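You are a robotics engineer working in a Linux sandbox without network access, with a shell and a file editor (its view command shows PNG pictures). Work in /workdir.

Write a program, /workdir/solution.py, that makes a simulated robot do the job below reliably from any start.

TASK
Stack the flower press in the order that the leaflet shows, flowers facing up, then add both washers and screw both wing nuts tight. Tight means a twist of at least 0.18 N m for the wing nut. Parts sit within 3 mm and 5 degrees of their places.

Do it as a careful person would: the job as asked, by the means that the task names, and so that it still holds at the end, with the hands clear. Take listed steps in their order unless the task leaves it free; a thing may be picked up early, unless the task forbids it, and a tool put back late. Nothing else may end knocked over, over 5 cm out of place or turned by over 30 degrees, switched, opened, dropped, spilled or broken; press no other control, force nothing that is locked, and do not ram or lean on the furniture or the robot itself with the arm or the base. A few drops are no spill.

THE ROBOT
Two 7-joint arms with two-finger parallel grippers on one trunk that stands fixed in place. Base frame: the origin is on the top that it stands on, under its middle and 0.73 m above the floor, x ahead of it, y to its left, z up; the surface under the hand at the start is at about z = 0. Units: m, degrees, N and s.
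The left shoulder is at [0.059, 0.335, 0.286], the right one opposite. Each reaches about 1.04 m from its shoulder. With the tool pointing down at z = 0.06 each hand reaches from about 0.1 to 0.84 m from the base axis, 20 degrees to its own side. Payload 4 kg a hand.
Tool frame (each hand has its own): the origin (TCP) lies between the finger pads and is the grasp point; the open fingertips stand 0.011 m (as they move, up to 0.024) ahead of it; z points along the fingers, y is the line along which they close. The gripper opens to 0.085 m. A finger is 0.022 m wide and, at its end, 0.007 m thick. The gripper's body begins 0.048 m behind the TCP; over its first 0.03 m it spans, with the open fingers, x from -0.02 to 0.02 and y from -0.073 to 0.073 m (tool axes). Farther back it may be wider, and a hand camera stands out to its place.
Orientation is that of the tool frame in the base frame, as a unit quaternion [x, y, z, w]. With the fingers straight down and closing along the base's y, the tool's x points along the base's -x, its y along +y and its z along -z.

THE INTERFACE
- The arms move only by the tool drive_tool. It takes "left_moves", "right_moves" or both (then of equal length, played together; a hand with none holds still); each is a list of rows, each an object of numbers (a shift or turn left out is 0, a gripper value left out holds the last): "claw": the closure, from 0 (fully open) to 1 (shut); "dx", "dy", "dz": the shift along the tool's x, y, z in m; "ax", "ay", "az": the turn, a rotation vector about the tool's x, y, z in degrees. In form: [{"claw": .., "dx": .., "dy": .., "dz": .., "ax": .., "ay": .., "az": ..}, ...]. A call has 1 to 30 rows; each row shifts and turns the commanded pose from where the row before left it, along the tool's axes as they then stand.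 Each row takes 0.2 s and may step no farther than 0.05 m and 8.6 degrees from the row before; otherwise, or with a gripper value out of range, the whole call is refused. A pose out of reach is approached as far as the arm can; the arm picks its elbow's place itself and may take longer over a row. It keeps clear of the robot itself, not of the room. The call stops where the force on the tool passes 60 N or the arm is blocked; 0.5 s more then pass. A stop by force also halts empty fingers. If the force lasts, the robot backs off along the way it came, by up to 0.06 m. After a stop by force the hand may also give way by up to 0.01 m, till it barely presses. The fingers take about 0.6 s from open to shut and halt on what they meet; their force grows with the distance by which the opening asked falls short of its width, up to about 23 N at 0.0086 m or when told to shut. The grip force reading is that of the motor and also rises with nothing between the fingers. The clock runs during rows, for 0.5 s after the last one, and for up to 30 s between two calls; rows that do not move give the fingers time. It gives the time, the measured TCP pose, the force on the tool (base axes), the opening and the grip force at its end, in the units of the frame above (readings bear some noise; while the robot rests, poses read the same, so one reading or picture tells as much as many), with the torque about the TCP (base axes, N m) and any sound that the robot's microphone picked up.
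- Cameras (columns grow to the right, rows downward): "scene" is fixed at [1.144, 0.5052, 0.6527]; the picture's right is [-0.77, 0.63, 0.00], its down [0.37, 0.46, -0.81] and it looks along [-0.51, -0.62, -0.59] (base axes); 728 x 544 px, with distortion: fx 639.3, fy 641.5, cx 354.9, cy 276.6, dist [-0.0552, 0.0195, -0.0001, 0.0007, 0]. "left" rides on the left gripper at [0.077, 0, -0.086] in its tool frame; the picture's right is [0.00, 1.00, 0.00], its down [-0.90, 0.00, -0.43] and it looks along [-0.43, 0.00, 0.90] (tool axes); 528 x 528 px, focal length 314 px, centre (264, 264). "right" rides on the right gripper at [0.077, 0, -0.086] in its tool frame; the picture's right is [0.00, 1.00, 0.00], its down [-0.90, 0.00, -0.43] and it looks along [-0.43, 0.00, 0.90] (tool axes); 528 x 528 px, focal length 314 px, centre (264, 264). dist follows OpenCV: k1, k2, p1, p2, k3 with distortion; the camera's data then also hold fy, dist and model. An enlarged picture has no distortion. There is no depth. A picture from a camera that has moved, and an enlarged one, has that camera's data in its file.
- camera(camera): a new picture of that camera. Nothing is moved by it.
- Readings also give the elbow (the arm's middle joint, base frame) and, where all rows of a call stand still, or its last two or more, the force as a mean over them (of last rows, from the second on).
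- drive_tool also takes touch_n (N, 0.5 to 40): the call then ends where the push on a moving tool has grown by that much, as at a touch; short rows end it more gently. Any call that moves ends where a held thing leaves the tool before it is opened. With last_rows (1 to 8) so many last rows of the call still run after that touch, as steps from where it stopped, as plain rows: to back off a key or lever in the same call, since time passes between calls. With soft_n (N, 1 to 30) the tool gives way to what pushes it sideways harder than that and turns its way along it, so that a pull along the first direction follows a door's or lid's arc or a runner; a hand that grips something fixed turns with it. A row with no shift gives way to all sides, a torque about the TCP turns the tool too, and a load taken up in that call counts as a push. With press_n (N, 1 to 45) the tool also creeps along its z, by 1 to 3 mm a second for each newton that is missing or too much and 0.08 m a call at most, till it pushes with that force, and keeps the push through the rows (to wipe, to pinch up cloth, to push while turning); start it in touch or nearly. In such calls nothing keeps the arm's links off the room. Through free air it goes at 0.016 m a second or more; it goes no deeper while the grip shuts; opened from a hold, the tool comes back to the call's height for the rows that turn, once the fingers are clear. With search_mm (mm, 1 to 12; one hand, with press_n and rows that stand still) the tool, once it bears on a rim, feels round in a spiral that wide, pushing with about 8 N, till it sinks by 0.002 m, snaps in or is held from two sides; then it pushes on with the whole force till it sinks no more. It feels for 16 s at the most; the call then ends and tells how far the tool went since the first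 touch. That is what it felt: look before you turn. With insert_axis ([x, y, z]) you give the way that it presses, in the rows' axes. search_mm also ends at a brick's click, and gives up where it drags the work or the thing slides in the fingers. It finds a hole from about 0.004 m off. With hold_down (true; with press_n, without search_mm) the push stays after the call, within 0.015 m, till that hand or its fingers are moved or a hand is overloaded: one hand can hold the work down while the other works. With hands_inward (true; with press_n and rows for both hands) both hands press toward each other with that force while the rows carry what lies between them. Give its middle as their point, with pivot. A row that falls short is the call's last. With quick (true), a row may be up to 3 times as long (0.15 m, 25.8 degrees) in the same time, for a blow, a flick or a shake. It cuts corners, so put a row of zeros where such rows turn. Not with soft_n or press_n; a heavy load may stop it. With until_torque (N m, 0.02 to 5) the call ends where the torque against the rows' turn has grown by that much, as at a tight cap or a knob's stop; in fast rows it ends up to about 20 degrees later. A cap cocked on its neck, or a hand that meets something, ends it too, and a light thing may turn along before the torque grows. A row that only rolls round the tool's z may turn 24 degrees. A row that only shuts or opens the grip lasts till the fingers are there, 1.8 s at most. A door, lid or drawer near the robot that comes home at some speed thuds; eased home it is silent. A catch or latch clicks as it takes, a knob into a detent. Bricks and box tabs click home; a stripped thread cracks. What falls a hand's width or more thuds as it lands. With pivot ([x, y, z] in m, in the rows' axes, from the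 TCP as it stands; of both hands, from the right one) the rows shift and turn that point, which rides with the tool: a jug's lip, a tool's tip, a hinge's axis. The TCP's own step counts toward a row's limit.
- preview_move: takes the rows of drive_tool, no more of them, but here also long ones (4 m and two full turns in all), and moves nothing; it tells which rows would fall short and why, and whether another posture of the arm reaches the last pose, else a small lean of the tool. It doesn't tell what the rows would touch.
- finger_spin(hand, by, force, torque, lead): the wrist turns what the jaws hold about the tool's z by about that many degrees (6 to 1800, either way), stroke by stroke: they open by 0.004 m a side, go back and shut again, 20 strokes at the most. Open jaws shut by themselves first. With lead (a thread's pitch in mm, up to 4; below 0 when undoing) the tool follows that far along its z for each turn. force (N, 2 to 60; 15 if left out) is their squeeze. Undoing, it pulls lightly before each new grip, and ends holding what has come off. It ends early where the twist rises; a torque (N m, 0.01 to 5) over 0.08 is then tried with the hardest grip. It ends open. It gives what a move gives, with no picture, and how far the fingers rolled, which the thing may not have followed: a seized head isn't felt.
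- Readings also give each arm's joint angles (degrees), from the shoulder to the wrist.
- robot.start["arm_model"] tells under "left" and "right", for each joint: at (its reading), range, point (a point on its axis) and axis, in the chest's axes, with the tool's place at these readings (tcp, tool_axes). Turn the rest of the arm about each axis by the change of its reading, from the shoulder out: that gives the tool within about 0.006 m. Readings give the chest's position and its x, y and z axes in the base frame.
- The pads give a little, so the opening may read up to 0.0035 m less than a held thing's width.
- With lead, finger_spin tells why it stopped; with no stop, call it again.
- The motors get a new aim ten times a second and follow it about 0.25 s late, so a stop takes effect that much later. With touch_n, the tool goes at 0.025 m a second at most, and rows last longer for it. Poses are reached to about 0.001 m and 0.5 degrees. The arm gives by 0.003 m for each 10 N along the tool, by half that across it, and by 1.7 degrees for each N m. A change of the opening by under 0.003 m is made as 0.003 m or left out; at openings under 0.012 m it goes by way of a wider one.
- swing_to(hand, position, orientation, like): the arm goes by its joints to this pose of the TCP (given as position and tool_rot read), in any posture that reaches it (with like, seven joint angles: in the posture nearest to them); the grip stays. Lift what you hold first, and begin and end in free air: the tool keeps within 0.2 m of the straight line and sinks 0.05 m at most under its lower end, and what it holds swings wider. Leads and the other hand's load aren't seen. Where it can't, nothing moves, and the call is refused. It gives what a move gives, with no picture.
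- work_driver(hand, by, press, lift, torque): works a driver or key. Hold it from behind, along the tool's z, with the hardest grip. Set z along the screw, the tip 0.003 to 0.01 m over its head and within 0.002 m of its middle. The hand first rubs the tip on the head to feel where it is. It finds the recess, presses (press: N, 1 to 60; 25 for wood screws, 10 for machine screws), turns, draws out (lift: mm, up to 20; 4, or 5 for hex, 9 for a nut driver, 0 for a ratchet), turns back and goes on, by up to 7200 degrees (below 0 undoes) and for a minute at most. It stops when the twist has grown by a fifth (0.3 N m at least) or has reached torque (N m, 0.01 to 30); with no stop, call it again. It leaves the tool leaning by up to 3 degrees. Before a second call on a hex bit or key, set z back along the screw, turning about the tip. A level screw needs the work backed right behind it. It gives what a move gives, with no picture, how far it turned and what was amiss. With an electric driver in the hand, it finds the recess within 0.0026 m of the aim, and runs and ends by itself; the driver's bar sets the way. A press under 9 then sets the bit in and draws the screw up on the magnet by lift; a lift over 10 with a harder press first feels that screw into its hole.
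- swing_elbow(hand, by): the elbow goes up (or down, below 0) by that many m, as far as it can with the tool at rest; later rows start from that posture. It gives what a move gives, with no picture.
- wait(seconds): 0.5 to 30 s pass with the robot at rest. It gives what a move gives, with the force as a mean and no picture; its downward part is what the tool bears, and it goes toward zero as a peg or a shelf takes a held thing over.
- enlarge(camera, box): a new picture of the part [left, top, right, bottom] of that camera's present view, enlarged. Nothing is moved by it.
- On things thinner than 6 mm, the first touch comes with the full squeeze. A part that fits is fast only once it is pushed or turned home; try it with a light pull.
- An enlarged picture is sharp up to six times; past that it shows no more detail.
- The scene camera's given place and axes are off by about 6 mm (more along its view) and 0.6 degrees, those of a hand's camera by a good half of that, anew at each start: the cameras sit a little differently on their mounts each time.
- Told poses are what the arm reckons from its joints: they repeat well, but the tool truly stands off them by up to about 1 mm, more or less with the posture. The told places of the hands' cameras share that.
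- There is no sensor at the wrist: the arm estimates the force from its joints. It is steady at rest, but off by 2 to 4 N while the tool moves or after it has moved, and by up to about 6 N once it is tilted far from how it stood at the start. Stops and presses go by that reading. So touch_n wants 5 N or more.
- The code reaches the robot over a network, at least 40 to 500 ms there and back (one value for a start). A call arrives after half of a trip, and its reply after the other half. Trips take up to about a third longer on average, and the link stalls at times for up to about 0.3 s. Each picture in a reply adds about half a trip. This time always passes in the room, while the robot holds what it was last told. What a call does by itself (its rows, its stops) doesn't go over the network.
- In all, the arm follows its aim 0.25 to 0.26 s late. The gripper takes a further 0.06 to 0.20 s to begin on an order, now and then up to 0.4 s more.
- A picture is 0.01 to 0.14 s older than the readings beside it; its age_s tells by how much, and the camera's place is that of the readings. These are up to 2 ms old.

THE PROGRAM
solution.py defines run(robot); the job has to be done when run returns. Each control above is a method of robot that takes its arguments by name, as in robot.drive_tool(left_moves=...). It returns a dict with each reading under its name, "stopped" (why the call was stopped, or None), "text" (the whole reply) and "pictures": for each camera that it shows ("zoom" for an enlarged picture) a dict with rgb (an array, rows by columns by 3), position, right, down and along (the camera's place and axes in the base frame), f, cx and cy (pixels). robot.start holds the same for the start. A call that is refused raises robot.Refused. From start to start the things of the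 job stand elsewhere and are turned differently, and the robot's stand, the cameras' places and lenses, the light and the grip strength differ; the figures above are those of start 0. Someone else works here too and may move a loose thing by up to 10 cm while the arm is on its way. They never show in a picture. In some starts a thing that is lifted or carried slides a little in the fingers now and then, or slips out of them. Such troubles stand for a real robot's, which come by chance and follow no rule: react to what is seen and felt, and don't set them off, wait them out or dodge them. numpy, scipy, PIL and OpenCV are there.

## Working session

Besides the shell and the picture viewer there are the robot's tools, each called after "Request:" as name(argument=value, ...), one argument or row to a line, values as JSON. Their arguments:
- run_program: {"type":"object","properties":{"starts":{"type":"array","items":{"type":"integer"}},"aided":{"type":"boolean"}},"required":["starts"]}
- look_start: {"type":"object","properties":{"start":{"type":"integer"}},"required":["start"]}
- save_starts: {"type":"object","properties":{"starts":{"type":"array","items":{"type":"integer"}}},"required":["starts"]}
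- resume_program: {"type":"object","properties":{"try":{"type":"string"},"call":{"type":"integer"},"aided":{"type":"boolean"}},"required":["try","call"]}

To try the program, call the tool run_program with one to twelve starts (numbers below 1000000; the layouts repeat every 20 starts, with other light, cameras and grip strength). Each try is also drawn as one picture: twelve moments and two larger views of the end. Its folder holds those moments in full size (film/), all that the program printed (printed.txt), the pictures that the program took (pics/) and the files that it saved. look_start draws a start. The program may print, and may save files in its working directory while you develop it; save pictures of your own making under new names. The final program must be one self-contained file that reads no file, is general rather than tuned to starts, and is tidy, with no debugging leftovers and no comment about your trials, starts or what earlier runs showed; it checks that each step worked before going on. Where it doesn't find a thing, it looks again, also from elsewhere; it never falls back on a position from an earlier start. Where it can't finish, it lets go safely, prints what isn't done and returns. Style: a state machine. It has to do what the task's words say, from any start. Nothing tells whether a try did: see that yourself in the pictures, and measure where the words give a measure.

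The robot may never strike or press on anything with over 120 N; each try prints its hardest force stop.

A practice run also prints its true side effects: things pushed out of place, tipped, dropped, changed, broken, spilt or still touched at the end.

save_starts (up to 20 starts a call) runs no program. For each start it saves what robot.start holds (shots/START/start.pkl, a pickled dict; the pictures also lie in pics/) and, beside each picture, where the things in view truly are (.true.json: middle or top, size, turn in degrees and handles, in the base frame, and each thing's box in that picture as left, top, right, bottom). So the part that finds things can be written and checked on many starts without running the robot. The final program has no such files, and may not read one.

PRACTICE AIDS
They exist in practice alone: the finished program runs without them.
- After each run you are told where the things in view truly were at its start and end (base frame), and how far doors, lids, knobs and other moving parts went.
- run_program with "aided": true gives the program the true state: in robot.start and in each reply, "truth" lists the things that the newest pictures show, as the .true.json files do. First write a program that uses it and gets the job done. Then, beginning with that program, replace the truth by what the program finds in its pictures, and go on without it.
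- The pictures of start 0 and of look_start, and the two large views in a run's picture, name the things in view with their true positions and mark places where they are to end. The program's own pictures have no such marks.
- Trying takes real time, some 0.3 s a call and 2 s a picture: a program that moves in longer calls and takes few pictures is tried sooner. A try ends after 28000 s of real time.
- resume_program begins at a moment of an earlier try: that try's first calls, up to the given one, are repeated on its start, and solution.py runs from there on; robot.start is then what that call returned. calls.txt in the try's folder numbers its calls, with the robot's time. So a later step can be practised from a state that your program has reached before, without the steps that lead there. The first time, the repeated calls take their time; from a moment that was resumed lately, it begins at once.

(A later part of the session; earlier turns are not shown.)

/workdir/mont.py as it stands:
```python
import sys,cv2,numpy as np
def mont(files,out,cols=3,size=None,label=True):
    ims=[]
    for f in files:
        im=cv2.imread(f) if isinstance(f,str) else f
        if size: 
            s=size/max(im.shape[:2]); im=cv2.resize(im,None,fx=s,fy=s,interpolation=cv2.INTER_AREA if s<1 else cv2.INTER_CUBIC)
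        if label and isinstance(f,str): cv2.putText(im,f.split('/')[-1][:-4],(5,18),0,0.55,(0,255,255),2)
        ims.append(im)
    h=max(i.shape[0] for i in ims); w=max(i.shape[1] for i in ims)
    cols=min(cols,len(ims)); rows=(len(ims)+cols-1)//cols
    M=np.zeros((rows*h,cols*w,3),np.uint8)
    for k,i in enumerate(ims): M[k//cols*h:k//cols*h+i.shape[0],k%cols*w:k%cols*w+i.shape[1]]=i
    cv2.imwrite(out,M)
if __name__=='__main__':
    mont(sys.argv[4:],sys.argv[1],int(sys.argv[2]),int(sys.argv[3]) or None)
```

Request:
run_program(
  starts=[4000,4001,4002,4003,4004,4005,4006,4007,4008,4009,4010,4011],
)

```text
start 4000: the program ran to its end; ended at 1355 s after 763 calls; force stops 0; side effects: none; picture: runs/063_start4000/film.png
truly, at the start (base frame, m): press base middle [0.627, -0.17, 0.041], turned -98.0 degrees; cardboard spacer middle [0.752, -0.42, 0.017], turned 88.0 degrees; fern blotter middle [0.667, 0.12, 0.016], turned 91.0 degrees; cardboard spacer middle [0.582, 0.12, 0.017], turned 89.0 degrees; poppy blotter middle [0.667, -0.42, 0.016], turned 88.0 degrees; cardboard spacer middle [0.582, -0.42, 0.017], turned 91.0 degrees; marigold blotter middle [0.497, 0.12, 0.016], turned 89.0 degrees; cardboard spacer middle [0.752, 0.12, 0.017], turned 88.0 degrees; lavender blotter middle [0.497, -0.42, 0.016], turned 91.0 degrees; cardboard spacer middle [0.752, -0.15, 0.017], turned 89.0 degrees; press lid middle [0.497, -0.15, 0.021], turned 90.0 degrees; washer middle [0.685, -0.285, 0.016], turned 90.0 degrees; washer middle [0.685, -0.015, 0.016], turned 90.0 degrees; wing nut middle [0.555, -0.177, 0.015], turned -103.0 degrees; wing nut middle [0.596, -0.05, 0.015], turned 139.0 degrees; flower press leaflet middle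 [0.342, -0.125, 0.133], turned 89.0 degrees
truly, at the end (base frame, m): press base middle [0.627, -0.171, 0.041], turned -98.0 degrees; cardboard spacer middle [0.628, -0.171, 0.043], turned 82.0 degrees; fern blotter middle [0.626, -0.17, 0.027], turned 82.0 degrees; cardboard spacer middle [0.627, -0.17, 0.03], turned 82.0 degrees; poppy blotter middle [0.627, -0.17, 0.033], turned 82.0 degrees; cardboard spacer middle [0.627, -0.171, 0.037], turned 81.0 degrees; marigold blotter middle [0.627, -0.171, 0.04], turned 82.0 degrees; cardboard spacer middle [0.627, -0.171, 0.049], turned 82.0 degrees; lavender blotter middle [0.628, -0.171, 0.046], turned 82.0 degrees; cardboard spacer middle [0.626, -0.171, 0.024], turned 82.0 degrees; press lid middle [0.627, -0.171, 0.057], turned 82.0 degrees; washer middle [0.636, -0.106, 0.064], turned 86.0 degrees; washer middle [0.617, -0.237, 0.064], turned 85.0 degrees; wing nut middle [0.617, -0.236, 0.074], turned -32.0 degrees; wing nut middle [0.636, -0.106, 0.074], turned -136.0 degrees; yellow t-shirt middle [0.419, -0.647, 0.033], its own corners (two of the hem, then the upper outer ends) [[0.372, -0.631, 0.001], [0.437, -0.635, 0.001], [0.504, -0.63, 0.001], [0.355, -0.686, 0.001]], the middle of its top edge [0.463, -0.644, 0.04], 18% lying open
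The press is stacked and both wing nuts are tight.

start 4001: the program ran to its end; ended at 1465 s after 779 calls; force stops 0; side effects: none; picture: runs/063_start4001/film.png
truly, at the start (base frame, m): press base middle [0.548, 0.053, 0.041], turned 135.0 degrees; cardboard spacer middle [0.829, -0.048, 0.017], turned 133.0 degrees; fern blotter middle [0.387, 0.274, 0.016], turned 136.0 degrees; cardboard spacer middle [0.327, 0.214, 0.017], turned 134.0 degrees; poppy blotter middle [0.769, -0.108, 0.016], turned 133.0 degrees; cardboard spacer middle [0.709, -0.168, 0.017], turned 136.0 degrees; marigold blotter middle [0.267, 0.154, 0.016], turned 134.0 degrees; cardboard spacer middle [0.447, 0.334, 0.017], turned 133.0 degrees; lavender blotter middle [0.649, -0.228, 0.016], turned 136.0 degrees; cardboard spacer middle [0.638, 0.143, 0.017], turned 134.0 degrees; press lid middle [0.46, -0.015, 0.021], turned 134.0 degrees; washer middle [0.686, 0.0, 0.016], turned 135.0 degrees; washer middle [0.495, 0.191, 0.016], turned 135.0 degrees; wing nut middle [0.579, -0.119, 0.015], turned 120.0 degrees; wing nut middle [0.432, 0.098, 0.015], turned 96.0 degrees; yellow t-shirt middle [0.754, -0.444, 0.033], its own corners (two of the hem, then the upper outer ends) [[0.709, -0.466, 0.001], [0.758, -0.423, 0.001], [0.802, -0.372, 0.001], [0.736, -0.517, 0.001]], the middle of its top edge [0.782, -0.411, 0.04], 18% lying open
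truly, at the end (base frame, m): press base middle [0.547, 0.052, 0.041], turned 134.0 degrees; cardboard spacer middle [0.547, 0.053, 0.049], turned 134.0 degrees; fern blotter middle [0.547, 0.053, 0.027], turned 134.0 degrees; cardboard spacer middle [0.548, 0.053, 0.03], turned 134.0 degrees; poppy blotter middle [0.547, 0.053, 0.033], turned 134.0 degrees; cardboard spacer middle [0.547, 0.053, 0.037], turned 134.0 degrees; marigold blotter middle [0.548, 0.054, 0.04], turned 134.0 degrees; cardboard spacer middle [0.548, 0.053, 0.043], turned 134.0 degrees; lavender blotter middle [0.547, 0.053, 0.046], turned 134.0 degrees; cardboard spacer middle [0.546, 0.053, 0.024], turned 134.0 degrees; press lid middle [0.548, 0.053, 0.057], turned 134.0 degrees; washer middle [0.502, 0.099, 0.064], turned 133.0 degrees; washer middle [0.594, 0.005, 0.064], turned 141.0 degrees; wing nut middle [0.501, 0.1, 0.074], turned -124.0 degrees; wing nut middle [0.593, 0.005, 0.074], turned 180.0 degrees
Setback: no nut is in sight.
Setback: no nut is in sight.
Setback: no arm can get there.
Setback: no arm can get there.
Setback: no arm can get there.
Setback: no arm can get there.
The press is stacked and both wing nuts are tight.

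start 4002: the program ran to its end; ended at 1283 s after 781 calls; force stops 0; side effects: none; picture: runs/063_start4002/film.png
truly, at the start (base frame, m): press base middle [0.417, -0.176, 0.041], turned -165.0 degrees; cardboard spacer middle [0.603, -0.37, 0.017], turned 88.0 degrees; fern blotter middle [0.517, 0.17, 0.016], turned 92.0 degrees; cardboard spacer middle [0.433, 0.17, 0.017], turned 89.0 degrees; poppy blotter middle [0.518, -0.37, 0.016], turned 88.0 degrees; cardboard spacer middle [0.433, -0.37, 0.017], turned 91.0 degrees; marigold blotter middle [0.348, 0.17, 0.016], turned 89.0 degrees; cardboard spacer middle [0.602, 0.17, 0.017], turned 88.0 degrees; lavender blotter middle [0.348, -0.37, 0.016], turned 92.0 degrees; cardboard spacer middle [0.603, -0.1, 0.017], turned 89.0 degrees; press lid middle [0.356, -0.349, 0.024], turned -96.0 degrees; washer middle [0.535, -0.235, 0.016], turned 90.0 degrees; washer middle [0.535, 0.035, 0.016], turned 90.0 degrees; wing nut middle [0.48, -0.254, 0.015], turned -24.0 degrees; wing nut middle [0.473, 0.0, 0.015], turned 45.0 degrees; blue project board middle [0.475, -0.1, 0.008], turned 90.0 degrees
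truly, at the end (base frame, m): press base middle [0.418, -0.174, 0.041], turned -166.0 degrees; cardboard spacer middle [0.417, -0.174, 0.037], turned 14.0 degrees; fern blotter middle [0.418, -0.174, 0.027], turned 14.0 degrees; cardboard spacer middle [0.418, -0.175, 0.043], turned 15.0 degrees; poppy blotter middle [0.417, -0.174, 0.033], turned 14.0 degrees; cardboard spacer middle [0.417, -0.174, 0.049], turned -165.0 degrees; marigold blotter middle [0.418, -0.175, 0.04], turned 15.0 degrees; cardboard spacer middle [0.417, -0.174, 0.03], turned 14.0 degrees; lavender blotter middle [0.418, -0.175, 0.046], turned 15.0 degrees; cardboard spacer middle [0.419, -0.175, 0.024], turned 14.0 degrees; press lid middle [0.418, -0.175, 0.057], turned 14.0 degrees; washer middle [0.482, -0.157, 0.064], turned 87.0 degrees; washer middle [0.354, -0.19, 0.064], turned 75.0 degrees; wing nut middle [0.354, -0.191, 0.074], turned -150.0 degrees; wing nut middle [0.482, -0.158, 0.074], turned -72.0 degrees; yellow t-shirt middle [0.269, -0.597, 0.033], its own corners (two of the hem, then the upper outer ends) [[0.222, -0.581, 0.001], [0.287, -0.585, 0.001], [0.354, -0.58, 0.001], [0.205, -0.636, 0.001]], the middle of its top edge [0.313, -0.594, 0.04], 18% lying open
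The press is stacked and both wing nuts are tight.

start 4003: the program ran to its end; ended at 1230 s after 710 calls; force stops 0; side effects: none; picture: runs/063_start4003/film.png
truly, at the start (base frame, m): press base middle [0.625, -0.15, 0.041], turned 90.0 degrees; cardboard spacer middle [0.753, -0.42, 0.017], turned 88.0 degrees; fern blotter middle [0.667, 0.12, 0.016], turned 92.0 degrees; cardboard spacer middle [0.583, 0.12, 0.017], turned 89.0 degrees; poppy blotter middle [0.668, -0.42, 0.016], turned 88.0 degrees; cardboard spacer middle [0.583, -0.42, 0.017], turned 91.0 degrees; marigold blotter middle [0.498, 0.12, 0.016], turned 89.0 degrees; cardboard spacer middle [0.752, 0.12, 0.017], turned 88.0 degrees; lavender blotter middle [0.498, -0.42, 0.019], turned 92.0 degrees; cardboard spacer middle [0.753, -0.15, 0.017], turned 89.0 degrees; press lid middle [0.519, -0.29, 0.019], turned -92.0 degrees; washer middle [0.685, -0.285, 0.016], turned 90.0 degrees; washer middle [0.685, -0.015, 0.016], turned 90.0 degrees; wing nut middle [0.535, -0.159, 0.015], turned -21.0 degrees; wing nut middle [0.595, -0.046, 0.015], turned -167.0 degrees; flower press leaflet middle [0.333, -0.099, 0.133], turned 92.0 degrees
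truly, at the end (base frame, m): press base middle [0.623, -0.15, 0.041], turned 90.0 degrees; cardboard spacer middle [0.624, -0.15, 0.043], turned 90.0 degrees; fern blotter middle [0.623, -0.15, 0.027], turned 90.0 degrees; cardboard spacer middle [0.623, -0.149, 0.03], turned 91.0 degrees; poppy blotter middle [0.623, -0.15, 0.034], turned 90.0 degrees; cardboard spacer middle [0.623, -0.15, 0.037], turned 90.0 degrees; marigold blotter middle [0.623, -0.15, 0.04], turned 90.0 degrees; cardboard spacer middle [0.623, -0.151, 0.049], turned 90.0 degrees; lavender blotter middle [0.624, -0.151, 0.046], turned 90.0 degrees; cardboard spacer middle [0.622, -0.149, 0.024], turned 90.0 degrees; press lid middle [0.624, -0.151, 0.057], turned 90.0 degrees; washer middle [0.623, -0.085, 0.064], turned 82.0 degrees; wing nut middle [0.623, -0.084, 0.074], turned -68.0 degrees; wing nut middle [0.623, -0.216, 0.074], turned 12.0 degrees; yellow t-shirt middle [0.419, -0.647, 0.033], its own corners (two of the hem, then the upper outer ends) [[0.372, -0.631, 0.001], [0.437, -0.635, 0.001], [0.504, -0.63, 0.001], [0.355, -0.686, 0.001]], the middle of its top edge [0.463, -0.644, 0.04], 18% lying open
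The press is stacked and both wing nuts are tight.

start 4004: the program ran to its end; ended at 1252 s after 768 calls; force stops 0; side effects: none; picture: runs/063_start4004/film.png
truly, at the start (base frame, m): press base middle [0.467, 0.013, 0.041], turned 131.0 degrees; cardboard spacer middle [0.758, -0.048, 0.017], turned 133.0 degrees; fern blotter middle [0.316, 0.274, 0.016], turned 136.0 degrees; cardboard spacer middle [0.256, 0.214, 0.017], turned 134.0 degrees; poppy blotter middle [0.698, -0.108, 0.016], turned 133.0 degrees; cardboard spacer middle [0.638, -0.168, 0.017], turned 136.0 degrees; marigold blotter middle [0.196, 0.154, 0.016], turned 134.0 degrees; cardboard spacer middle [0.377, 0.334, 0.017], turned 133.0 degrees; lavender blotter middle [0.578, -0.228, 0.016], turned 136.0 degrees; cardboard spacer middle [0.567, 0.143, 0.017], turned 134.0 degrees; press lid middle [0.387, -0.037, 0.021], turned 135.0 degrees; washer middle [0.615, 0.0, 0.016], turned 135.0 degrees; washer middle [0.424, 0.191, 0.016], turned 135.0 degrees; wing nut middle [0.645, 0.038, 0.015], turned 109.0 degrees; wing nut middle [0.45, 0.155, 0.015], turned -112.0 degrees; flower press leaflet middle [0.276, -0.151, 0.133], turned 134.0 degrees
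truly, at the end (base frame, m): press base middle [0.468, 0.013, 0.041], turned 130.0 degrees; cardboard spacer middle [0.468, 0.013, 0.049], turned 130.0 degrees; fern blotter middle [0.467, 0.013, 0.027], turned 130.0 degrees; cardboard spacer middle [0.469, 0.013, 0.024], turned 130.0 degrees; poppy blotter middle [0.468, 0.014, 0.033], turned 130.0 degrees; cardboard spacer middle [0.468, 0.013, 0.03], turned 130.0 degrees; marigold blotter middle [0.469, 0.013, 0.04], turned 130.0 degrees; cardboard spacer middle [0.469, 0.013, 0.043], turned 130.0 degrees; lavender blotter middle [0.468, 0.013, 0.046], turned 130.0 degrees; cardboard spacer middle [0.468, 0.013, 0.037], turned 129.0 degrees; press lid middle [0.468, 0.013, 0.057], turned 130.0 degrees; washer middle [0.51, -0.038, 0.064], turned 130.0 degrees; washer middle [0.426, 0.063, 0.064], turned 134.0 degrees; wing nut middle [0.51, -0.038, 0.074], turned 87.0 degrees; wing nut middle [0.426, 0.064, 0.074], turned -47.0 degrees
The press is stacked and both wing nuts are tight.

start 4005: the program ran to its end; ended at 1560 s after 840 calls; force stops 0; side effects: none; picture: runs/063_start4005/film.png
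truly, at the start (base frame, m): press base middle [0.485, -0.034, 0.041], turned -3.0 degrees; cardboard spacer middle [0.758, -0.119, 0.017], turned 133.0 degrees; fern blotter middle [0.316, 0.203, 0.016], turned 136.0 degrees; cardboard spacer middle [0.256, 0.143, 0.017], turned 134.0 degrees; poppy blotter middle [0.698, -0.179, 0.016], turned 133.0 degrees; cardboard spacer middle [0.638, -0.239, 0.017], turned 136.0 degrees; marigold blotter middle [0.196, 0.083, 0.016], turned 134.0 degrees; cardboard spacer middle [0.377, 0.263, 0.017], turned 133.0 degrees; lavender blotter middle [0.578, -0.299, 0.016], turned 136.0 degrees; cardboard spacer middle [0.567, 0.072, 0.017], turned 134.0 degrees; press lid middle [0.387, -0.108, 0.021], turned 135.0 degrees; washer middle [0.615, -0.071, 0.016], turned 135.0 degrees; washer middle [0.424, 0.12, 0.016], turned 135.0 degrees; wing nut middle [0.581, -0.101, 0.015], turned -123.0 degrees; wing nut middle [0.468, 0.175, 0.015], turned 20.0 degrees; flower press leaflet middle [0.35, -0.301, 0.133], turned 132.0 degrees
truly, at the end (base frame, m): press base middle [0.484, -0.034, 0.041], turned -2.0 degrees; cardboard spacer middle [0.483, -0.034, 0.049], turned 177.0 degrees; fern blotter middle [0.484, -0.034, 0.027], turned 178.0 degrees; cardboard spacer middle [0.483, -0.035, 0.03], turned 178.0 degrees; poppy blotter middle [0.483, -0.034, 0.033], turned 178.0 degrees; cardboard spacer middle [0.483, -0.034, 0.043], turned 177.0 degrees; marigold blotter middle [0.483, -0.034, 0.04], turned 177.0 degrees; cardboard spacer middle [0.484, -0.034, 0.037], turned 177.0 degrees; lavender blotter middle [0.483, -0.034, 0.046], turned 177.0 degrees; cardboard spacer middle [0.484, -0.034, 0.024], turned 177.0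 degrees; press lid middle [0.483, -0.034, 0.057], turned 179.0 degrees; washer middle [0.417, -0.032, 0.064], turned 132.0 degrees; washer middle [0.551, -0.037, 0.064], turned 113.0 degrees; wing nut middle [0.55, -0.037, 0.074], turned 118.0 degrees; wing nut middle [0.418, -0.032, 0.074], turned 112.0 degrees; flower press leaflet middle [0.35, -0.301, 0.133], turned 132.0 degrees
The press is stacked and both wing nuts are tight.

start 4006: the program crashed; ended at 645 s after 397 calls; force stops 0; side effects: none; picture: runs/063_start4006/film.png
truly, at the start (base frame, m): press base middle [0.442, 0.018, 0.041], turned 135.0 degrees; cardboard spacer middle [0.723, -0.083, 0.017], turned 133.0 degrees; fern blotter middle [0.281, 0.239, 0.016], turned 136.0 degrees; cardboard spacer middle [0.221, 0.178, 0.017], turned 134.0 degrees; poppy blotter middle [0.663, -0.143, 0.016], turned 133.0 degrees; cardboard spacer middle [0.603, -0.203, 0.017], turned 136.0 degrees; marigold blotter middle [0.161, 0.118, 0.016], turned 134.0 degrees; cardboard spacer middle [0.341, 0.299, 0.017], turned 133.0 degrees; lavender blotter middle [0.543, -0.264, 0.016], turned 136.0 degrees; cardboard spacer middle [0.532, 0.108, 0.017], turned 134.0 degrees; press lid middle [0.352, -0.073, 0.021], turned 135.0 degrees; washer middle [0.58, -0.035, 0.016], turned 135.0 degrees; washer middle [0.389, 0.155, 0.016], turned 135.0 degrees; wing nut middle [0.477, -0.093, 0.015], turned -88.0 degrees; wing nut middle [0.241, 0.003, 0.015], turned 173.0 degrees; blue project board middle [0.442, 0.018, 0.008], turned 135.0 degrees
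truly, at the end (base frame, m): press base middle [0.443, 0.017, 0.041], turned 135.0 degrees; cardboard spacer middle [0.443, 0.018, 0.049], turned 134.0 degrees; fern blotter middle [0.443, 0.018, 0.027], turned 135.0 degrees; cardboard spacer middle [0.443, 0.017, 0.024], turned 135.0 degrees; poppy blotter middle [0.444, 0.017, 0.033], turned 135.0 degrees; cardboard spacer middle [0.443, 0.018, 0.037], turned 135.0 degrees; marigold blotter middle [0.444, 0.017, 0.04], turned 135.0 degrees; cardboard spacer middle [0.443, 0.017, 0.043], turned 135.0 degrees; lavender blotter middle [0.443, 0.017, 0.046], turned 135.0 degrees; cardboard spacer middle [0.443, 0.017, 0.03], turned 135.0 degrees; press lid middle [0.442, 0.018, 0.057], turned 135.0 degrees; washer middle [0.397, 0.064, 0.064], turned 135.0 degrees; washer middle [0.489, -0.03, 0.064], turned 134.0 degrees; wing nut middle [0.477, -0.095, 0.015], turned -88.0 degrees; wing nut middle [0.462, -0.24, 0.009], turned -41.0 degrees; blue project board middle [0.442, 0.018, 0.008], turned 135.0 degrees
Traceback (most recent call last):
  File "solution.py", line 2627, in run
    Job(robot).run()
    ~~~~~~~~~~~~~~^^
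  File "solution.py", line 1543, in run
    state = state()
  File "solution.py", line 2320, in start_nut
    self.update_load(zoom, *find_held_nut(zoom, load.frame))
    ~~~~~~~~~~~~~~~~^^^^^^^^^^^^^^^^^^^^^^^^^^^^^^^^^^^^^^^^
  File "solution.py", line 1715, in update_load
    raise Setback(f"the {load.part.kind} cannot be made out in the hand")
                         ^^^^^^^^^
AttributeError: 'NoneType' object has no attribute 'part'

start 4007: the program ran to its end; ended at 1444 s after 733 calls; force stops 0; side effects: none; picture: runs/063_start4007/film.png
truly, at the start (base frame, m): press base middle [0.483, -0.055, 0.041], turned 155.0 degrees; cardboard spacer middle [0.758, -0.119, 0.017], turned 133.0 degrees; fern blotter middle [0.316, 0.203, 0.016], turned 136.0 degrees; cardboard spacer middle [0.256, 0.143, 0.017], turned 134.0 degrees; poppy blotter middle [0.698, -0.179, 0.016], turned 133.0 degrees; cardboard spacer middle [0.638, -0.239, 0.017], turned 136.0 degrees; marigold blotter middle [0.196, 0.083, 0.016], turned 134.0 degrees; cardboard spacer middle [0.377, 0.263, 0.017], turned 133.0 degrees; lavender blotter middle [0.578, -0.299, 0.016], turned 136.0 degrees; cardboard spacer middle [0.567, 0.072, 0.017], turned 134.0 degrees; press lid middle [0.387, -0.108, 0.021], turned 135.0 degrees; washer middle [0.615, -0.071, 0.016], turned 135.0 degrees; washer middle [0.424, 0.12, 0.016], turned 135.0 degrees; wing nut middle [0.553, -0.004, 0.015], turned 20.0 degrees; wing nut middle [0.492, 0.187, 0.015], turned 72.0 degrees; flower press leaflet middle [0.303, -0.234, 0.133], turned 135.0 degrees
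truly, at the end (base frame, m): press base middle [0.483, -0.055, 0.041], turned 154.0 degrees; cardboard spacer middle [0.484, -0.054, 0.049], turned 154.0 degrees; fern blotter middle [0.484, -0.055, 0.027], turned 154.0 degrees; cardboard spacer middle [0.483, -0.055, 0.03], turned 154.0 degrees; poppy blotter middle [0.484, -0.055, 0.033], turned 154.0 degrees; cardboard spacer middle [0.483, -0.054, 0.037], turned 154.0 degrees; marigold blotter middle [0.483, -0.055, 0.04], turned 154.0 degrees; cardboard spacer middle [0.484, -0.054, 0.043], turned 154.0 degrees; lavender blotter middle [0.484, -0.054, 0.046], turned 154.0 degrees; cardboard spacer middle [0.484, -0.055, 0.024], turned 154.0 degrees; press lid middle [0.484, -0.055, 0.057], turned 154.0 degrees; washer middle [0.543, -0.084, 0.064], turned 133.0 degrees; washer middle [0.425, -0.026, 0.064], turned 122.0 degrees; wing nut middle [0.543, -0.084, 0.074], turned 86.0 degrees; wing nut middle [0.424, -0.026, 0.074], turned -20.0 degrees
The press is stacked and both wing nuts are tight.

start 4008: the program ran to its end; ended at 1051 s after 663 calls; force stops 0; side effects: none; picture: runs/063_start4008/film.png
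truly, at the start (base frame, m): press base middle [0.522, 0.017, 0.041], turned 145.0 degrees; cardboard spacer middle [0.829, -0.048, 0.017], turned 133.0 degrees; fern blotter middle [0.387, 0.274, 0.016], turned 136.0 degrees; cardboard spacer middle [0.327, 0.214, 0.017], turned 134.0 degrees; poppy blotter middle [0.769, -0.108, 0.016], turned 133.0 degrees; cardboard spacer middle [0.709, -0.168, 0.017], turned 136.0 degrees; marigold blotter middle [0.267, 0.154, 0.016], turned 134.0 degrees; cardboard spacer middle [0.447, 0.334, 0.017], turned 133.0 degrees; lavender blotter middle [0.649, -0.228, 0.016], turned 136.0 degrees; cardboard spacer middle [0.638, 0.143, 0.017], turned 134.0 degrees; press lid middle [0.458, -0.037, 0.021], turned 135.0 degrees; washer middle [0.686, 0.0, 0.016], turned 135.0 degrees; washer middle [0.495, 0.191, 0.016], turned 135.0 degrees; wing nut middle [0.576, -0.096, 0.015], turned -87.0 degrees; wing nut middle [0.554, 0.136, 0.015], turned -158.0 degrees; flower press leaflet middle [0.354, -0.141, 0.133], turned 135.0 degrees
truly, at the end (base frame, m): press base middle [0.521, 0.018, 0.041], turned 144.0 degrees; cardboard spacer middle [0.522, 0.018, 0.049], turned 144.0 degrees; fern blotter middle [0.521, 0.017, 0.027], turned 144.0 degrees; cardboard spacer middle [0.522, 0.019, 0.037], turned 144.0 degrees; poppy blotter middle [0.521, 0.018, 0.034], turned 144.0 degrees; cardboard spacer middle [0.521, 0.018, 0.03], turned 144.0 degrees; marigold blotter middle [0.522, 0.018, 0.04], turned 144.0 degrees; cardboard spacer middle [0.521, 0.019, 0.043], turned 144.0 degrees; lavender blotter middle [0.523, 0.018, 0.046], turned 144.0 degrees; cardboard spacer middle [0.522, 0.019, 0.024], turned 144.0 degrees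; press lid middle [0.522, 0.019, 0.057], turned 144.0 degrees; washer middle [0.469, 0.057, 0.064], turned 116.0 degrees; washer middle [0.575, -0.021, 0.064], turned 150.0 degrees; wing nut middle [0.575, -0.021, 0.074], turned 163.0 degrees; wing nut middle [0.468, 0.057, 0.074], turned 13.0 degrees
The press is stacked and both wing nuts are tight.

start 4009: the program ran to its end; ended at 1152 s after 608 calls; force stops 0; side effects: none; picture: runs/063_start4009/film.png
truly, at the start (base frame, m): press base middle [0.522, 0.049, 0.041], turned -23.0 degrees; cardboard spacer middle [0.794, -0.013, 0.017], turned 133.0 degrees; fern blotter middle [0.352, 0.309, 0.016], turned 136.0 degrees; cardboard spacer middle [0.292, 0.249, 0.017], turned 134.0 degrees; poppy blotter middle [0.734, -0.073, 0.016], turned 133.0 degrees; cardboard spacer middle [0.673, -0.133, 0.017], turned 136.0 degrees; marigold blotter middle [0.232, 0.189, 0.016], turned 134.0 degrees; cardboard spacer middle [0.412, 0.369, 0.017], turned 133.0 degrees; lavender blotter middle [0.613, -0.193, 0.016], turned 136.0 degrees; cardboard spacer middle [0.603, 0.178, 0.017], turned 134.0 degrees; press lid middle [0.422, -0.002, 0.021], turned 135.0 degrees; washer middle [0.651, 0.035, 0.016], turned 135.0 degrees; washer middle [0.46, 0.226, 0.016], turned 135.0 degrees; wing nut middle [0.518, -0.066, 0.015], turned 128.0 degrees; wing nut middle [0.439, 0.178, 0.015], turned 106.0 degrees; flower press leaflet middle [0.319, -0.133, 0.133], turned 133.0 degrees
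truly, at the end (base frame, m): press base middle [0.52, 0.048, 0.041], turned -24.0 degrees; cardboard spacer middle [0.521, 0.048, 0.05], turned 157.0 degrees; fern blotter middle [0.521, 0.048, 0.027], turned 157.0 degrees; cardboard spacer middle [0.521, 0.048, 0.03], turned 157.0 degrees; poppy blotter middle [0.52, 0.048, 0.034], turned 157.0 degrees; cardboard spacer middle [0.521, 0.048, 0.037], turned 157.0 degrees; marigold blotter middle [0.521, 0.048, 0.04], turned 157.0 degrees; cardboard spacer middle [0.521, 0.048, 0.043], turned 157.0 degrees; lavender blotter middle [0.52, 0.048, 0.046], turned 157.0 degrees; cardboard spacer middle [0.521, 0.048, 0.024], turned 157.0 degrees; press lid middle [0.521, 0.049, 0.058], turned 157.0 degrees; washer middle [0.46, 0.074, 0.064], turned 133.0 degrees; washer middle [0.581, 0.022, 0.064], turned 121.0 degrees; wing nut middle [0.581, 0.022, 0.074], turned 51.0 degrees; wing nut middle [0.46, 0.075, 0.074], turned -47.0 degrees
The press is stacked and both wing nuts are tight.

start 4010: the program ran to its end; ended at 1431 s after 704 calls; force stops 0; side effects: none; picture: runs/063_start4010/film.png
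truly, at the start (base frame, m): press base middle [0.506, -0.02, 0.041], turned -63.0 degrees; cardboard spacer middle [0.758, -0.119, 0.017], turned 133.0 degrees; fern blotter middle [0.316, 0.203, 0.016], turned 136.0 degrees; cardboard spacer middle [0.256, 0.143, 0.017], turned 134.0 degrees; poppy blotter middle [0.698, -0.179, 0.016], turned 133.0 degrees; cardboard spacer middle [0.638, -0.239, 0.017], turned 136.0 degrees; marigold blotter middle [0.196, 0.083, 0.016], turned 134.0 degrees; cardboard spacer middle [0.377, 0.263, 0.017], turned 133.0 degrees; lavender blotter middle [0.578, -0.299, 0.016], turned 136.0 degrees; cardboard spacer middle [0.567, 0.072, 0.017], turned 134.0 degrees; press lid middle [0.387, -0.108, 0.021], turned 135.0 degrees; washer middle [0.615, -0.071, 0.016], turned 135.0 degrees; washer middle [0.424, 0.12, 0.016], turned 135.0 degrees; wing nut middle [0.426, -0.065, 0.015], turned -165.0 degrees; wing nut middle [0.29, 0.019, 0.015], turned 84.0 degrees; flower press leaflet middle [0.298, -0.237, 0.133], turned 135.0 degrees
truly, at the end (base frame, m): press base middle [0.507, -0.019, 0.041], turned -64.0 degrees; cardboard spacer middle [0.507, -0.019, 0.049], turned 116.0 degrees; fern blotter middle [0.506, -0.02, 0.027], turned 116.0 degrees; cardboard spacer middle [0.507, -0.02, 0.03], turned 116.0 degrees; poppy blotter middle [0.507, -0.02, 0.033], turned 116.0 degrees; cardboard spacer middle [0.507, -0.02, 0.037], turned 116.0 degrees; marigold blotter middle [0.506, -0.019, 0.04], turned 116.0 degrees; cardboard spacer middle [0.507, -0.019, 0.043], turned 116.0 degrees; lavender blotter middle [0.507, -0.019, 0.046], turned 116.0 degrees; cardboard spacer middle [0.507, -0.02, 0.024], turned 117.0 degrees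; press lid middle [0.507, -0.018, 0.057], turned 116.0 degrees; washer middle [0.536, -0.079, 0.064], turned 128.0 degrees; washer middle [0.478, 0.04, 0.064], turned 134.0 degrees; wing nut middle [0.477, 0.04, 0.074], turned -107.0 degrees; wing nut middle [0.536, -0.079, 0.074], turned 64.0 degrees
The press is stacked and both wing nuts are tight.

start 4011: the program ran to its end; ended at 1750 s after 894 calls; force stops 0; side effects: none; picture: runs/063_start4011/film.png
truly, at the start (base frame, m): press base middle [0.477, -0.018, 0.041], turned 135.0 degrees; cardboard spacer middle [0.758, -0.119, 0.017], turned 133.0 degrees; fern blotter middle [0.316, 0.203, 0.016], turned 136.0 degrees; cardboard spacer middle [0.256, 0.143, 0.017], turned 134.0 degrees; poppy blotter middle [0.698, -0.179, 0.016], turned 133.0 degrees; cardboard spacer middle [0.638, -0.239, 0.017], turned 136.0 degrees; marigold blotter middle [0.196, 0.083, 0.016], turned 134.0 degrees; cardboard spacer middle [0.377, 0.263, 0.017], turned 133.0 degrees; lavender blotter middle [0.578, -0.299, 0.016], turned 136.0 degrees; cardboard spacer middle [0.567, 0.072, 0.017], turned 134.0 degrees; press lid middle [0.387, -0.108, 0.021], turned 135.0 degrees; washer middle [0.615, -0.071, 0.016], turned 135.0 degrees; washer middle [0.424, 0.12, 0.016], turned 135.0 degrees; wing nut middle [0.532, 0.019, 0.015], turned 99.0 degrees; wing nut middle [0.384, 0.056, 0.015], turned 6.0 degrees; flower press leaflet middle [0.312, -0.246, 0.133], turned 136.0 degrees
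truly, at the end (base frame, m): press base middle [0.478, -0.018, 0.041], turned 134.0 degrees; cardboard spacer middle [0.479, -0.017, 0.049], turned 134.0 degrees; fern blotter middle [0.478, -0.017, 0.027], turned 134.0 degrees; cardboard spacer middle [0.479, -0.017, 0.043], turned 134.0 degrees; poppy blotter middle [0.478, -0.018, 0.033], turned 134.0 degrees; cardboard spacer middle [0.478, -0.018, 0.037], turned 134.0 degrees; marigold blotter middle [0.478, -0.018, 0.04], turned 134.0 degrees; cardboard spacer middle [0.477, -0.018, 0.03], turned 134.0 degrees; lavender blotter middle [0.479, -0.017, 0.046], turned 134.0 degrees; cardboard spacer middle [0.478, -0.017, 0.024], turned 134.0 degrees; press lid middle [0.478, -0.018, 0.057], turned 134.0 degrees; washer middle [0.523, -0.065, 0.064], turned 99.0 degrees; washer middle [0.432, 0.03, 0.064], turned 17.0 degrees; wing nut middle [0.523, -0.065, 0.074], turned 44.0 degrees; wing nut middle [0.432, 0.03, 0.074], turned -126.0 degrees
Setback: the fingers met something beside the nut.
Setback: the fingers met something beside the nut.
Setback: the fingers met something beside the nut.
The press is stacked and both wing nuts are tight.
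```

```bash
cd /workdir; tail -32 runs/063_start4006/calls.txt; ls runs/063_start4006/pics | tail -12; ls runs/063_start4001/pics | grep png | awk -F_ '$1>330 && $1<520' | tr '\n' ' '; echo; ls runs/063_start4011/pics | grep png | awk -F_ '$1>330' | tr '\n' ' '; cat dev/lib.py
```

```text
366 588.2 s drive_tool
367 589.4 s drive_tool
368 590.7 s drive_tool
369 594.2 s drive_tool
370 594.5 s camera
371 596.9 s enlarge
372 600.9 s drive_tool
373 602.1 s drive_tool
374 603.2 s drive_tool
375 604.8 s drive_tool
376 607.5 s drive_tool
377 608.7 s drive_tool
378 609.9 s drive_tool
379 611.5 s drive_tool
380 612.8 s drive_tool
381 614.0 s drive_tool
382 615.6 s drive_tool
383 615.8 s camera
384 617.2 s enlarge
385 621.3 s drive_tool
386 622.7 s drive_tool
387 623.7 s drive_tool
388 624.6 s drive_tool
389 625.6 s drive_tool
390 627.3 s drive_tool
391 628.5 s drive_tool
392 630.3 s drive_tool
393 633.8 s drive_tool
394 637.2 s swing_to
395 644.2 s drive_tool
396 644.5 s enlarge
397 644.8 s enlarge
416_right.json
416_right.png
417_zoom.json
417_zoom.png
430_right.json
430_right.png
431_zoom.json
431_zoom.png
444_zoom.json
444_zoom.png
445_zoom.json
445_zoom.png
332_right.png 336_right.png 338_right.png 340_right.png 341_zoom.png 343_zoom.png 352_zoom.png 357_zoom.png 361_zoom.png 364_left.png 365_zoom.png 367_zoom.png 377_zoom.png 383_zoom.png 387_zoom.png 389_left.png 392_left.png 393_zoom.png 405_left.png 407_left.png 410_left.png 411_zoom.png 414_right.png 415_zoom.png 428_right.png 429_zoom.png 439_zoom.png 440_zoom.png 448_zoom.png 464_zoom.png 480_zoom.png 493_zoom.png 495_right.png 500_zoom.png 506_zoom.png 516_zoom.png 
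331_zoom.png 332_zoom.png 333_zoom.png 338_zoom.png 341_right.png 345_right.png 347_right.png 352_left.png 353_zoom.png 355_zoom.png 363_zoom.png 368_zoom.png 372_zoom.png 374_left.png 375_zoom.png 378_zoom.png 387_zoom.png 392_zoom.png 396_zoom.png 400_right.png 402_right.png 403_zoom.png 417_right.png 418_zoom.png 430_right.png 431_zoom.png 442_zoom.png 443_zoom.png 453_zoom.png 469_zoom.png 485_zoom.png 499_zoom.png 501_right.png 505_zoom.png 510_zoom.png 521_zoom.png 535_zoom.png 562_zoom.png 593_zoom.png 613_zoom.png 620_right.png 622_right.png 625_left.png 626_zoom.png 636_zoom.png 638_zoom.png 640_zoom.png 641_zoom.png 644_left.png 646_left.png 647_zoom.png 656_zoom.png 658_zoom.png 660_zoom.png 661_zoom.png 663_left.png 665_left.png 666_zoom.png 677_zoom.png 679_zoom.png 681_zoom.png 682_zoom.png 684_left.png 686_left.png 687_zoom.png 701_left.png 702_zoom.png 714_left.png 715_zoom.png 727_left.png 728_zoom.png 739_zoom.png 740_zoom.png 748_zoom.png 766_zoom.png 784_zoom.png 798_zoom.png 802_left.png 812_left.png 814_zoom.png 816_left.png 820_zoom.png 825_zoom.png 835_zoom.png 845_zoom.png 864_zoom.png 890_zoom.png 921_zoom.png 926_left.png 928_zoom.png 933_zoom.png 938_zoom.png 948_zoom.png 953_right.png 957_zoom.png 959_zoom.png import json,sys,glob,pickle,time,os
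_d='/workdir/dev'
for _f in sorted(glob.glob(_d+'/p[0-9]*.py')): exec(compile(open(_f).read(),_f,'exec'))
np.set_printoptions(precision=4,suppress=True,linewidth=170)
sys.path.insert(0,_d+'/..')
from mont import mont
def load(f):
    d=json.load(open(f[:-4]+'.json')); d={k:(np.array(v) if isinstance(v,list) else v) for k,v in d.items()}
    d['rgb']=cv2.imread(f)[:,:,::-1].copy(); return d
def bgr(a): return np.clip(a,0,255).astype(np.uint8)[:,:,::-1].copy()
def draw(im,view,pts,col=(0,255,0),r=1):
    for u in view.project(np.asarray(pts)): 
        if abs(u).max()<5000: cv2.circle(im,(int((u[0]-.5)*16),int((u[1]-.5)*16)),r*16,col,-1,cv2.LINE_AA,4)
def things(i):
    th={}
    for c in ['scene','left','right']:
        for x in json.load(open(f'shots/{i}/pics/000_{c}.true.json'))['things']: th[(x['name'],tuple(x.get('centre',[0])))]=x
    return list(th.values())
STARTS=sorted(int(f.split('/')[1]) for f in glob.glob('shots/*/start.pkl'))
exec(open(_d+'/dbg.py').read())
def layout(i):
    """offline Job for layout i, from the saved truth"""
    i=33 if i==13 else i
    class R: start=pickle.load(open(f'shots/{i}/start.pkl','rb'))
    job=Job(R); T=things(i)
    for k in STARTS:
        if k%20==i%20 and k!=i: T=T+[t for t in things(k) if not any(t['name']==u['name'] and gap(t.get('centre',[9,9]),u.get('centre',[0,0]))<0.01 for u in T)]
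    truth_survey(job,[t for t in T if any(w in t['name'] for w in ('press','spacer','blotter','washer','nut')) and 'centre' in t])
    v=View(R.start['pictures']['scene']); job.room.board=find_board(v)
    if job.room.leaflet is None: job.room.leaflet=find_leaflet(v,job.room.board)
    return job
def terms(self,poses,opening=FULL_OPENING):
    import inspect
    poses = np.atleast_2d(poses)
    joints, elbow, wrist = self.posture(poses)
    slack = np.minimum(joints - self.limits[:, 0], self.limits[:, 1] - joints) - JOINT_MARGIN
    spheres = hand_spheres(opening)
    hand = poses[:, None, :3] + np.einsum("nij,kj->nki", tool_axes(poses[:, 3], poses[:, 4]), spheres[:, :3])
    links = np.stack([a + t * (b - a) for a, b in ((self.shoulder, elbow), (elbow, wrist)) for t in np.linspace(0.25, 1, 6)], axis=1)
    for k in range(len(poses)):
        w=(self.room.to_work(hand[k])-spheres[:,3])[2:]
        print('   ',self.side[0],poses[k].round(3),'q',joints[k].round(),'slack %.0f'%slack[k].min(),'span %.3f'%np.linalg.norm(wrist[k]-self.shoulder),'work %.3f(%d)'%(w.min(),w.argmin()+2),'leaf %.3f'%(self.room.to_leaflet(hand[k])-spheres[:,3]).min(),'links %.3f'%np.minimum(self.room.to_work(links[k]),self.room.to_leaflet(links[k])).min(),'ease %.2f'%self.ease(poses[k],opening)[0])
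def pic_of(run,call):
    calls=[int(l.split()[0]) for l in open(f'runs/{run}/calls.txt') if l.split() and l.split()[0].isdigit() and l.split()[-1] in('enlarge','camera')]
    pics=sorted([f for f in glob.glob(f'runs/{run}/pics/*.png') if '/000_' not in f],key=lambda f:int(os.path.basename(f).split('_')[0]))
    return pics[calls.index(call)]
import re
def states_of(run):
    """(name, step text, first call, last call, side, log text) for each state of a debug run"""
    txt=open(f'runs/{run}/printed.txt').read(); out=[]; side='right'
    chunks=txt.split('\n> ')[1:]
    for a,b in zip(chunks,chunks[1:]):
        n0,n1=(int(re.search(r' n (\d+)',x).group(1)) for x in (a,b))
        m=re.search(r'plan (\w+)',a); side=m.group(1) if m else side
        out.append((a.split()[0],a.split('\n')[0],n0+1,n1,side,a))
    return out
def calls_of(run): return {int(l.split()[0]):l.split()[-1] for l in open(f'runs/{run}/calls.txt') if l.split() and l.split()[0].isdigit()}
def offline_job(run,gain_calls):
    """a Job for a run that left no dump: layout from the truth, colour gains from its own pictures"""
    job=layout(int(run.split('start')[1])%20); job.loose=[]
    for n in gain_calls:
        f=pic_of(run,n); a=job.arms['right' in f]
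        a.gains=a.gains*colour_gains(a._view(load(f)),job.room.board)
    return job
def view_of(job,run,n,opening=0.085,side=None):
    f=pic_of(run,n); a=job.arms['right' in f if side is None else side=='right']
    a.reading=dict(a.reading); a.reading[f'{a.side}_gripper_width']=opening
    return a._view(load(f))
```

View /workdir/runs/063_start4006/film.png

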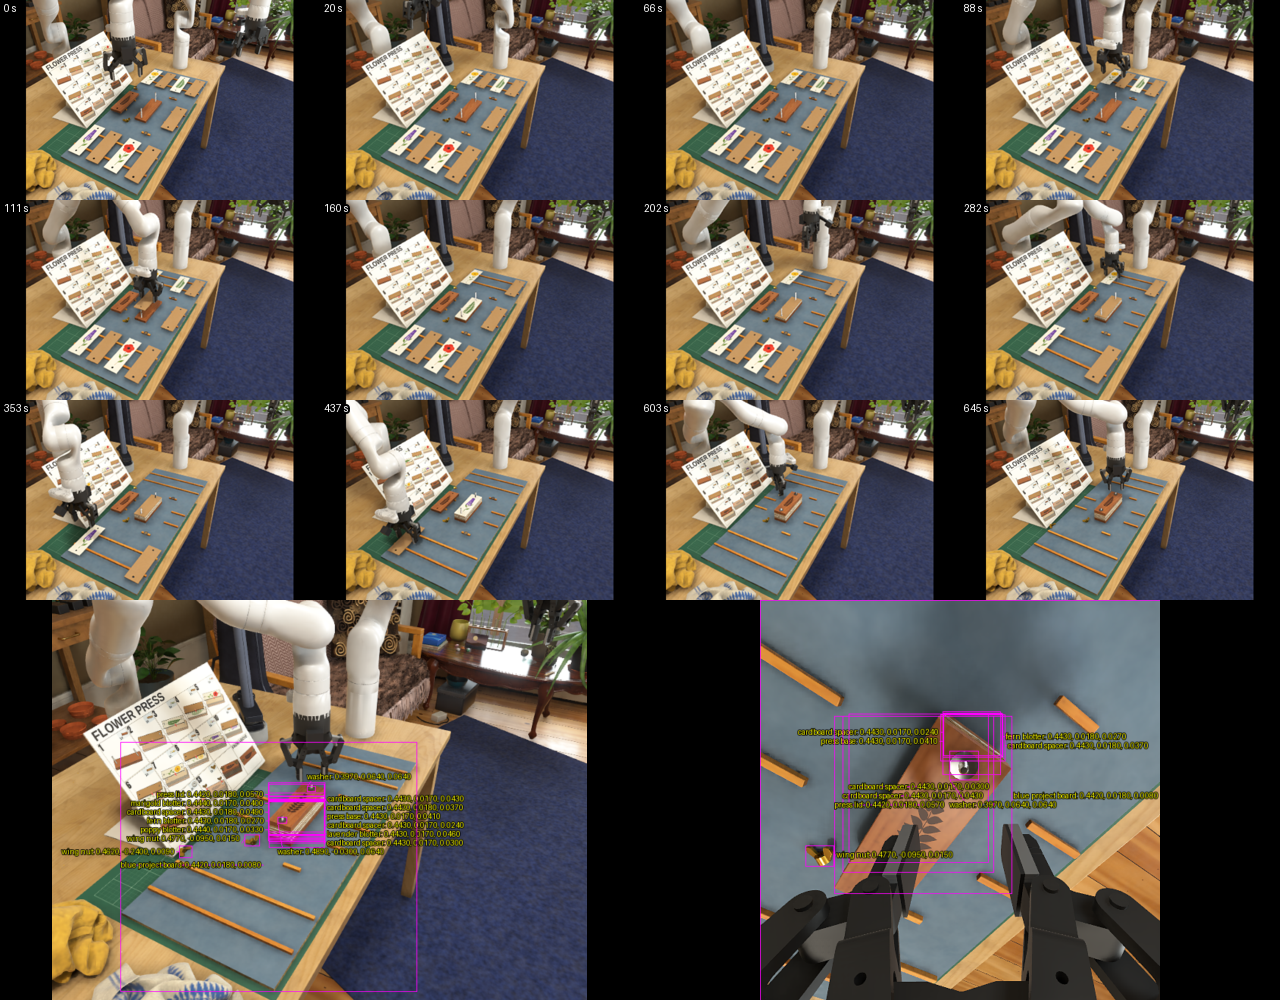

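```bash
cd /workdir && ls runs/063_start4001/pics | grep png | awk -F_ '$1>520' | tr '\n' ' '; cd runs/063_start4011/pics && python3 ../../../mont.py ../../../v/a18_1.png 4 380 622_right.png 625_left.png 626_zoom.png 646_left.png 647_zoom.png 666_zoom.png 686_left.png 687_zoom.png 701_left.png 702_zoom.png 715_zoom.png 728_zoom.png
```

```text
527_zoom.png 537_zoom.png 550_zoom.png 556_right.png 558_right.png 560_right.png 563_left.png 566_zoom.png 568_zoom.png 570_zoom.png 571_zoom.png 573_left.png 577_right.png 580_left.png 583_right.png 586_left.png 588_left.png 592_right.png 594_right.png 596_right.png 598_right.png 602_zoom.png 604_zoom.png 606_zoom.png 607_zoom.png 611_right.png 615_zoom.png 617_zoom.png 619_zoom.png 620_zoom.png 624_right.png 627_left.png 630_left.png 633_right.png 635_right.png 637_right.png 641_zoom.png 643_zoom.png 645_zoom.png 646_zoom.png 648_left.png 651_left.png 653_left.png 656_right.png 660_zoom.png 662_zoom.png 664_zoom.png 665_zoom.png 669_right.png 673_zoom.png 675_zoom.png 677_zoom.png 678_zoom.png 681_right.png 684_left.png 690_right.png 691_zoom.png 700_zoom.png 701_zoom.png 708_zoom.png 724_zoom.png 739_zoom.png 752_zoom.png 755_left.png 760_zoom.png 767_zoom.png 777_zoom.png 787_zoom.png 797_zoom.png 807_zoom.png 817_zoom.png 825_left.png 834_left.png 836_zoom.png 838_zoom.png 
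```

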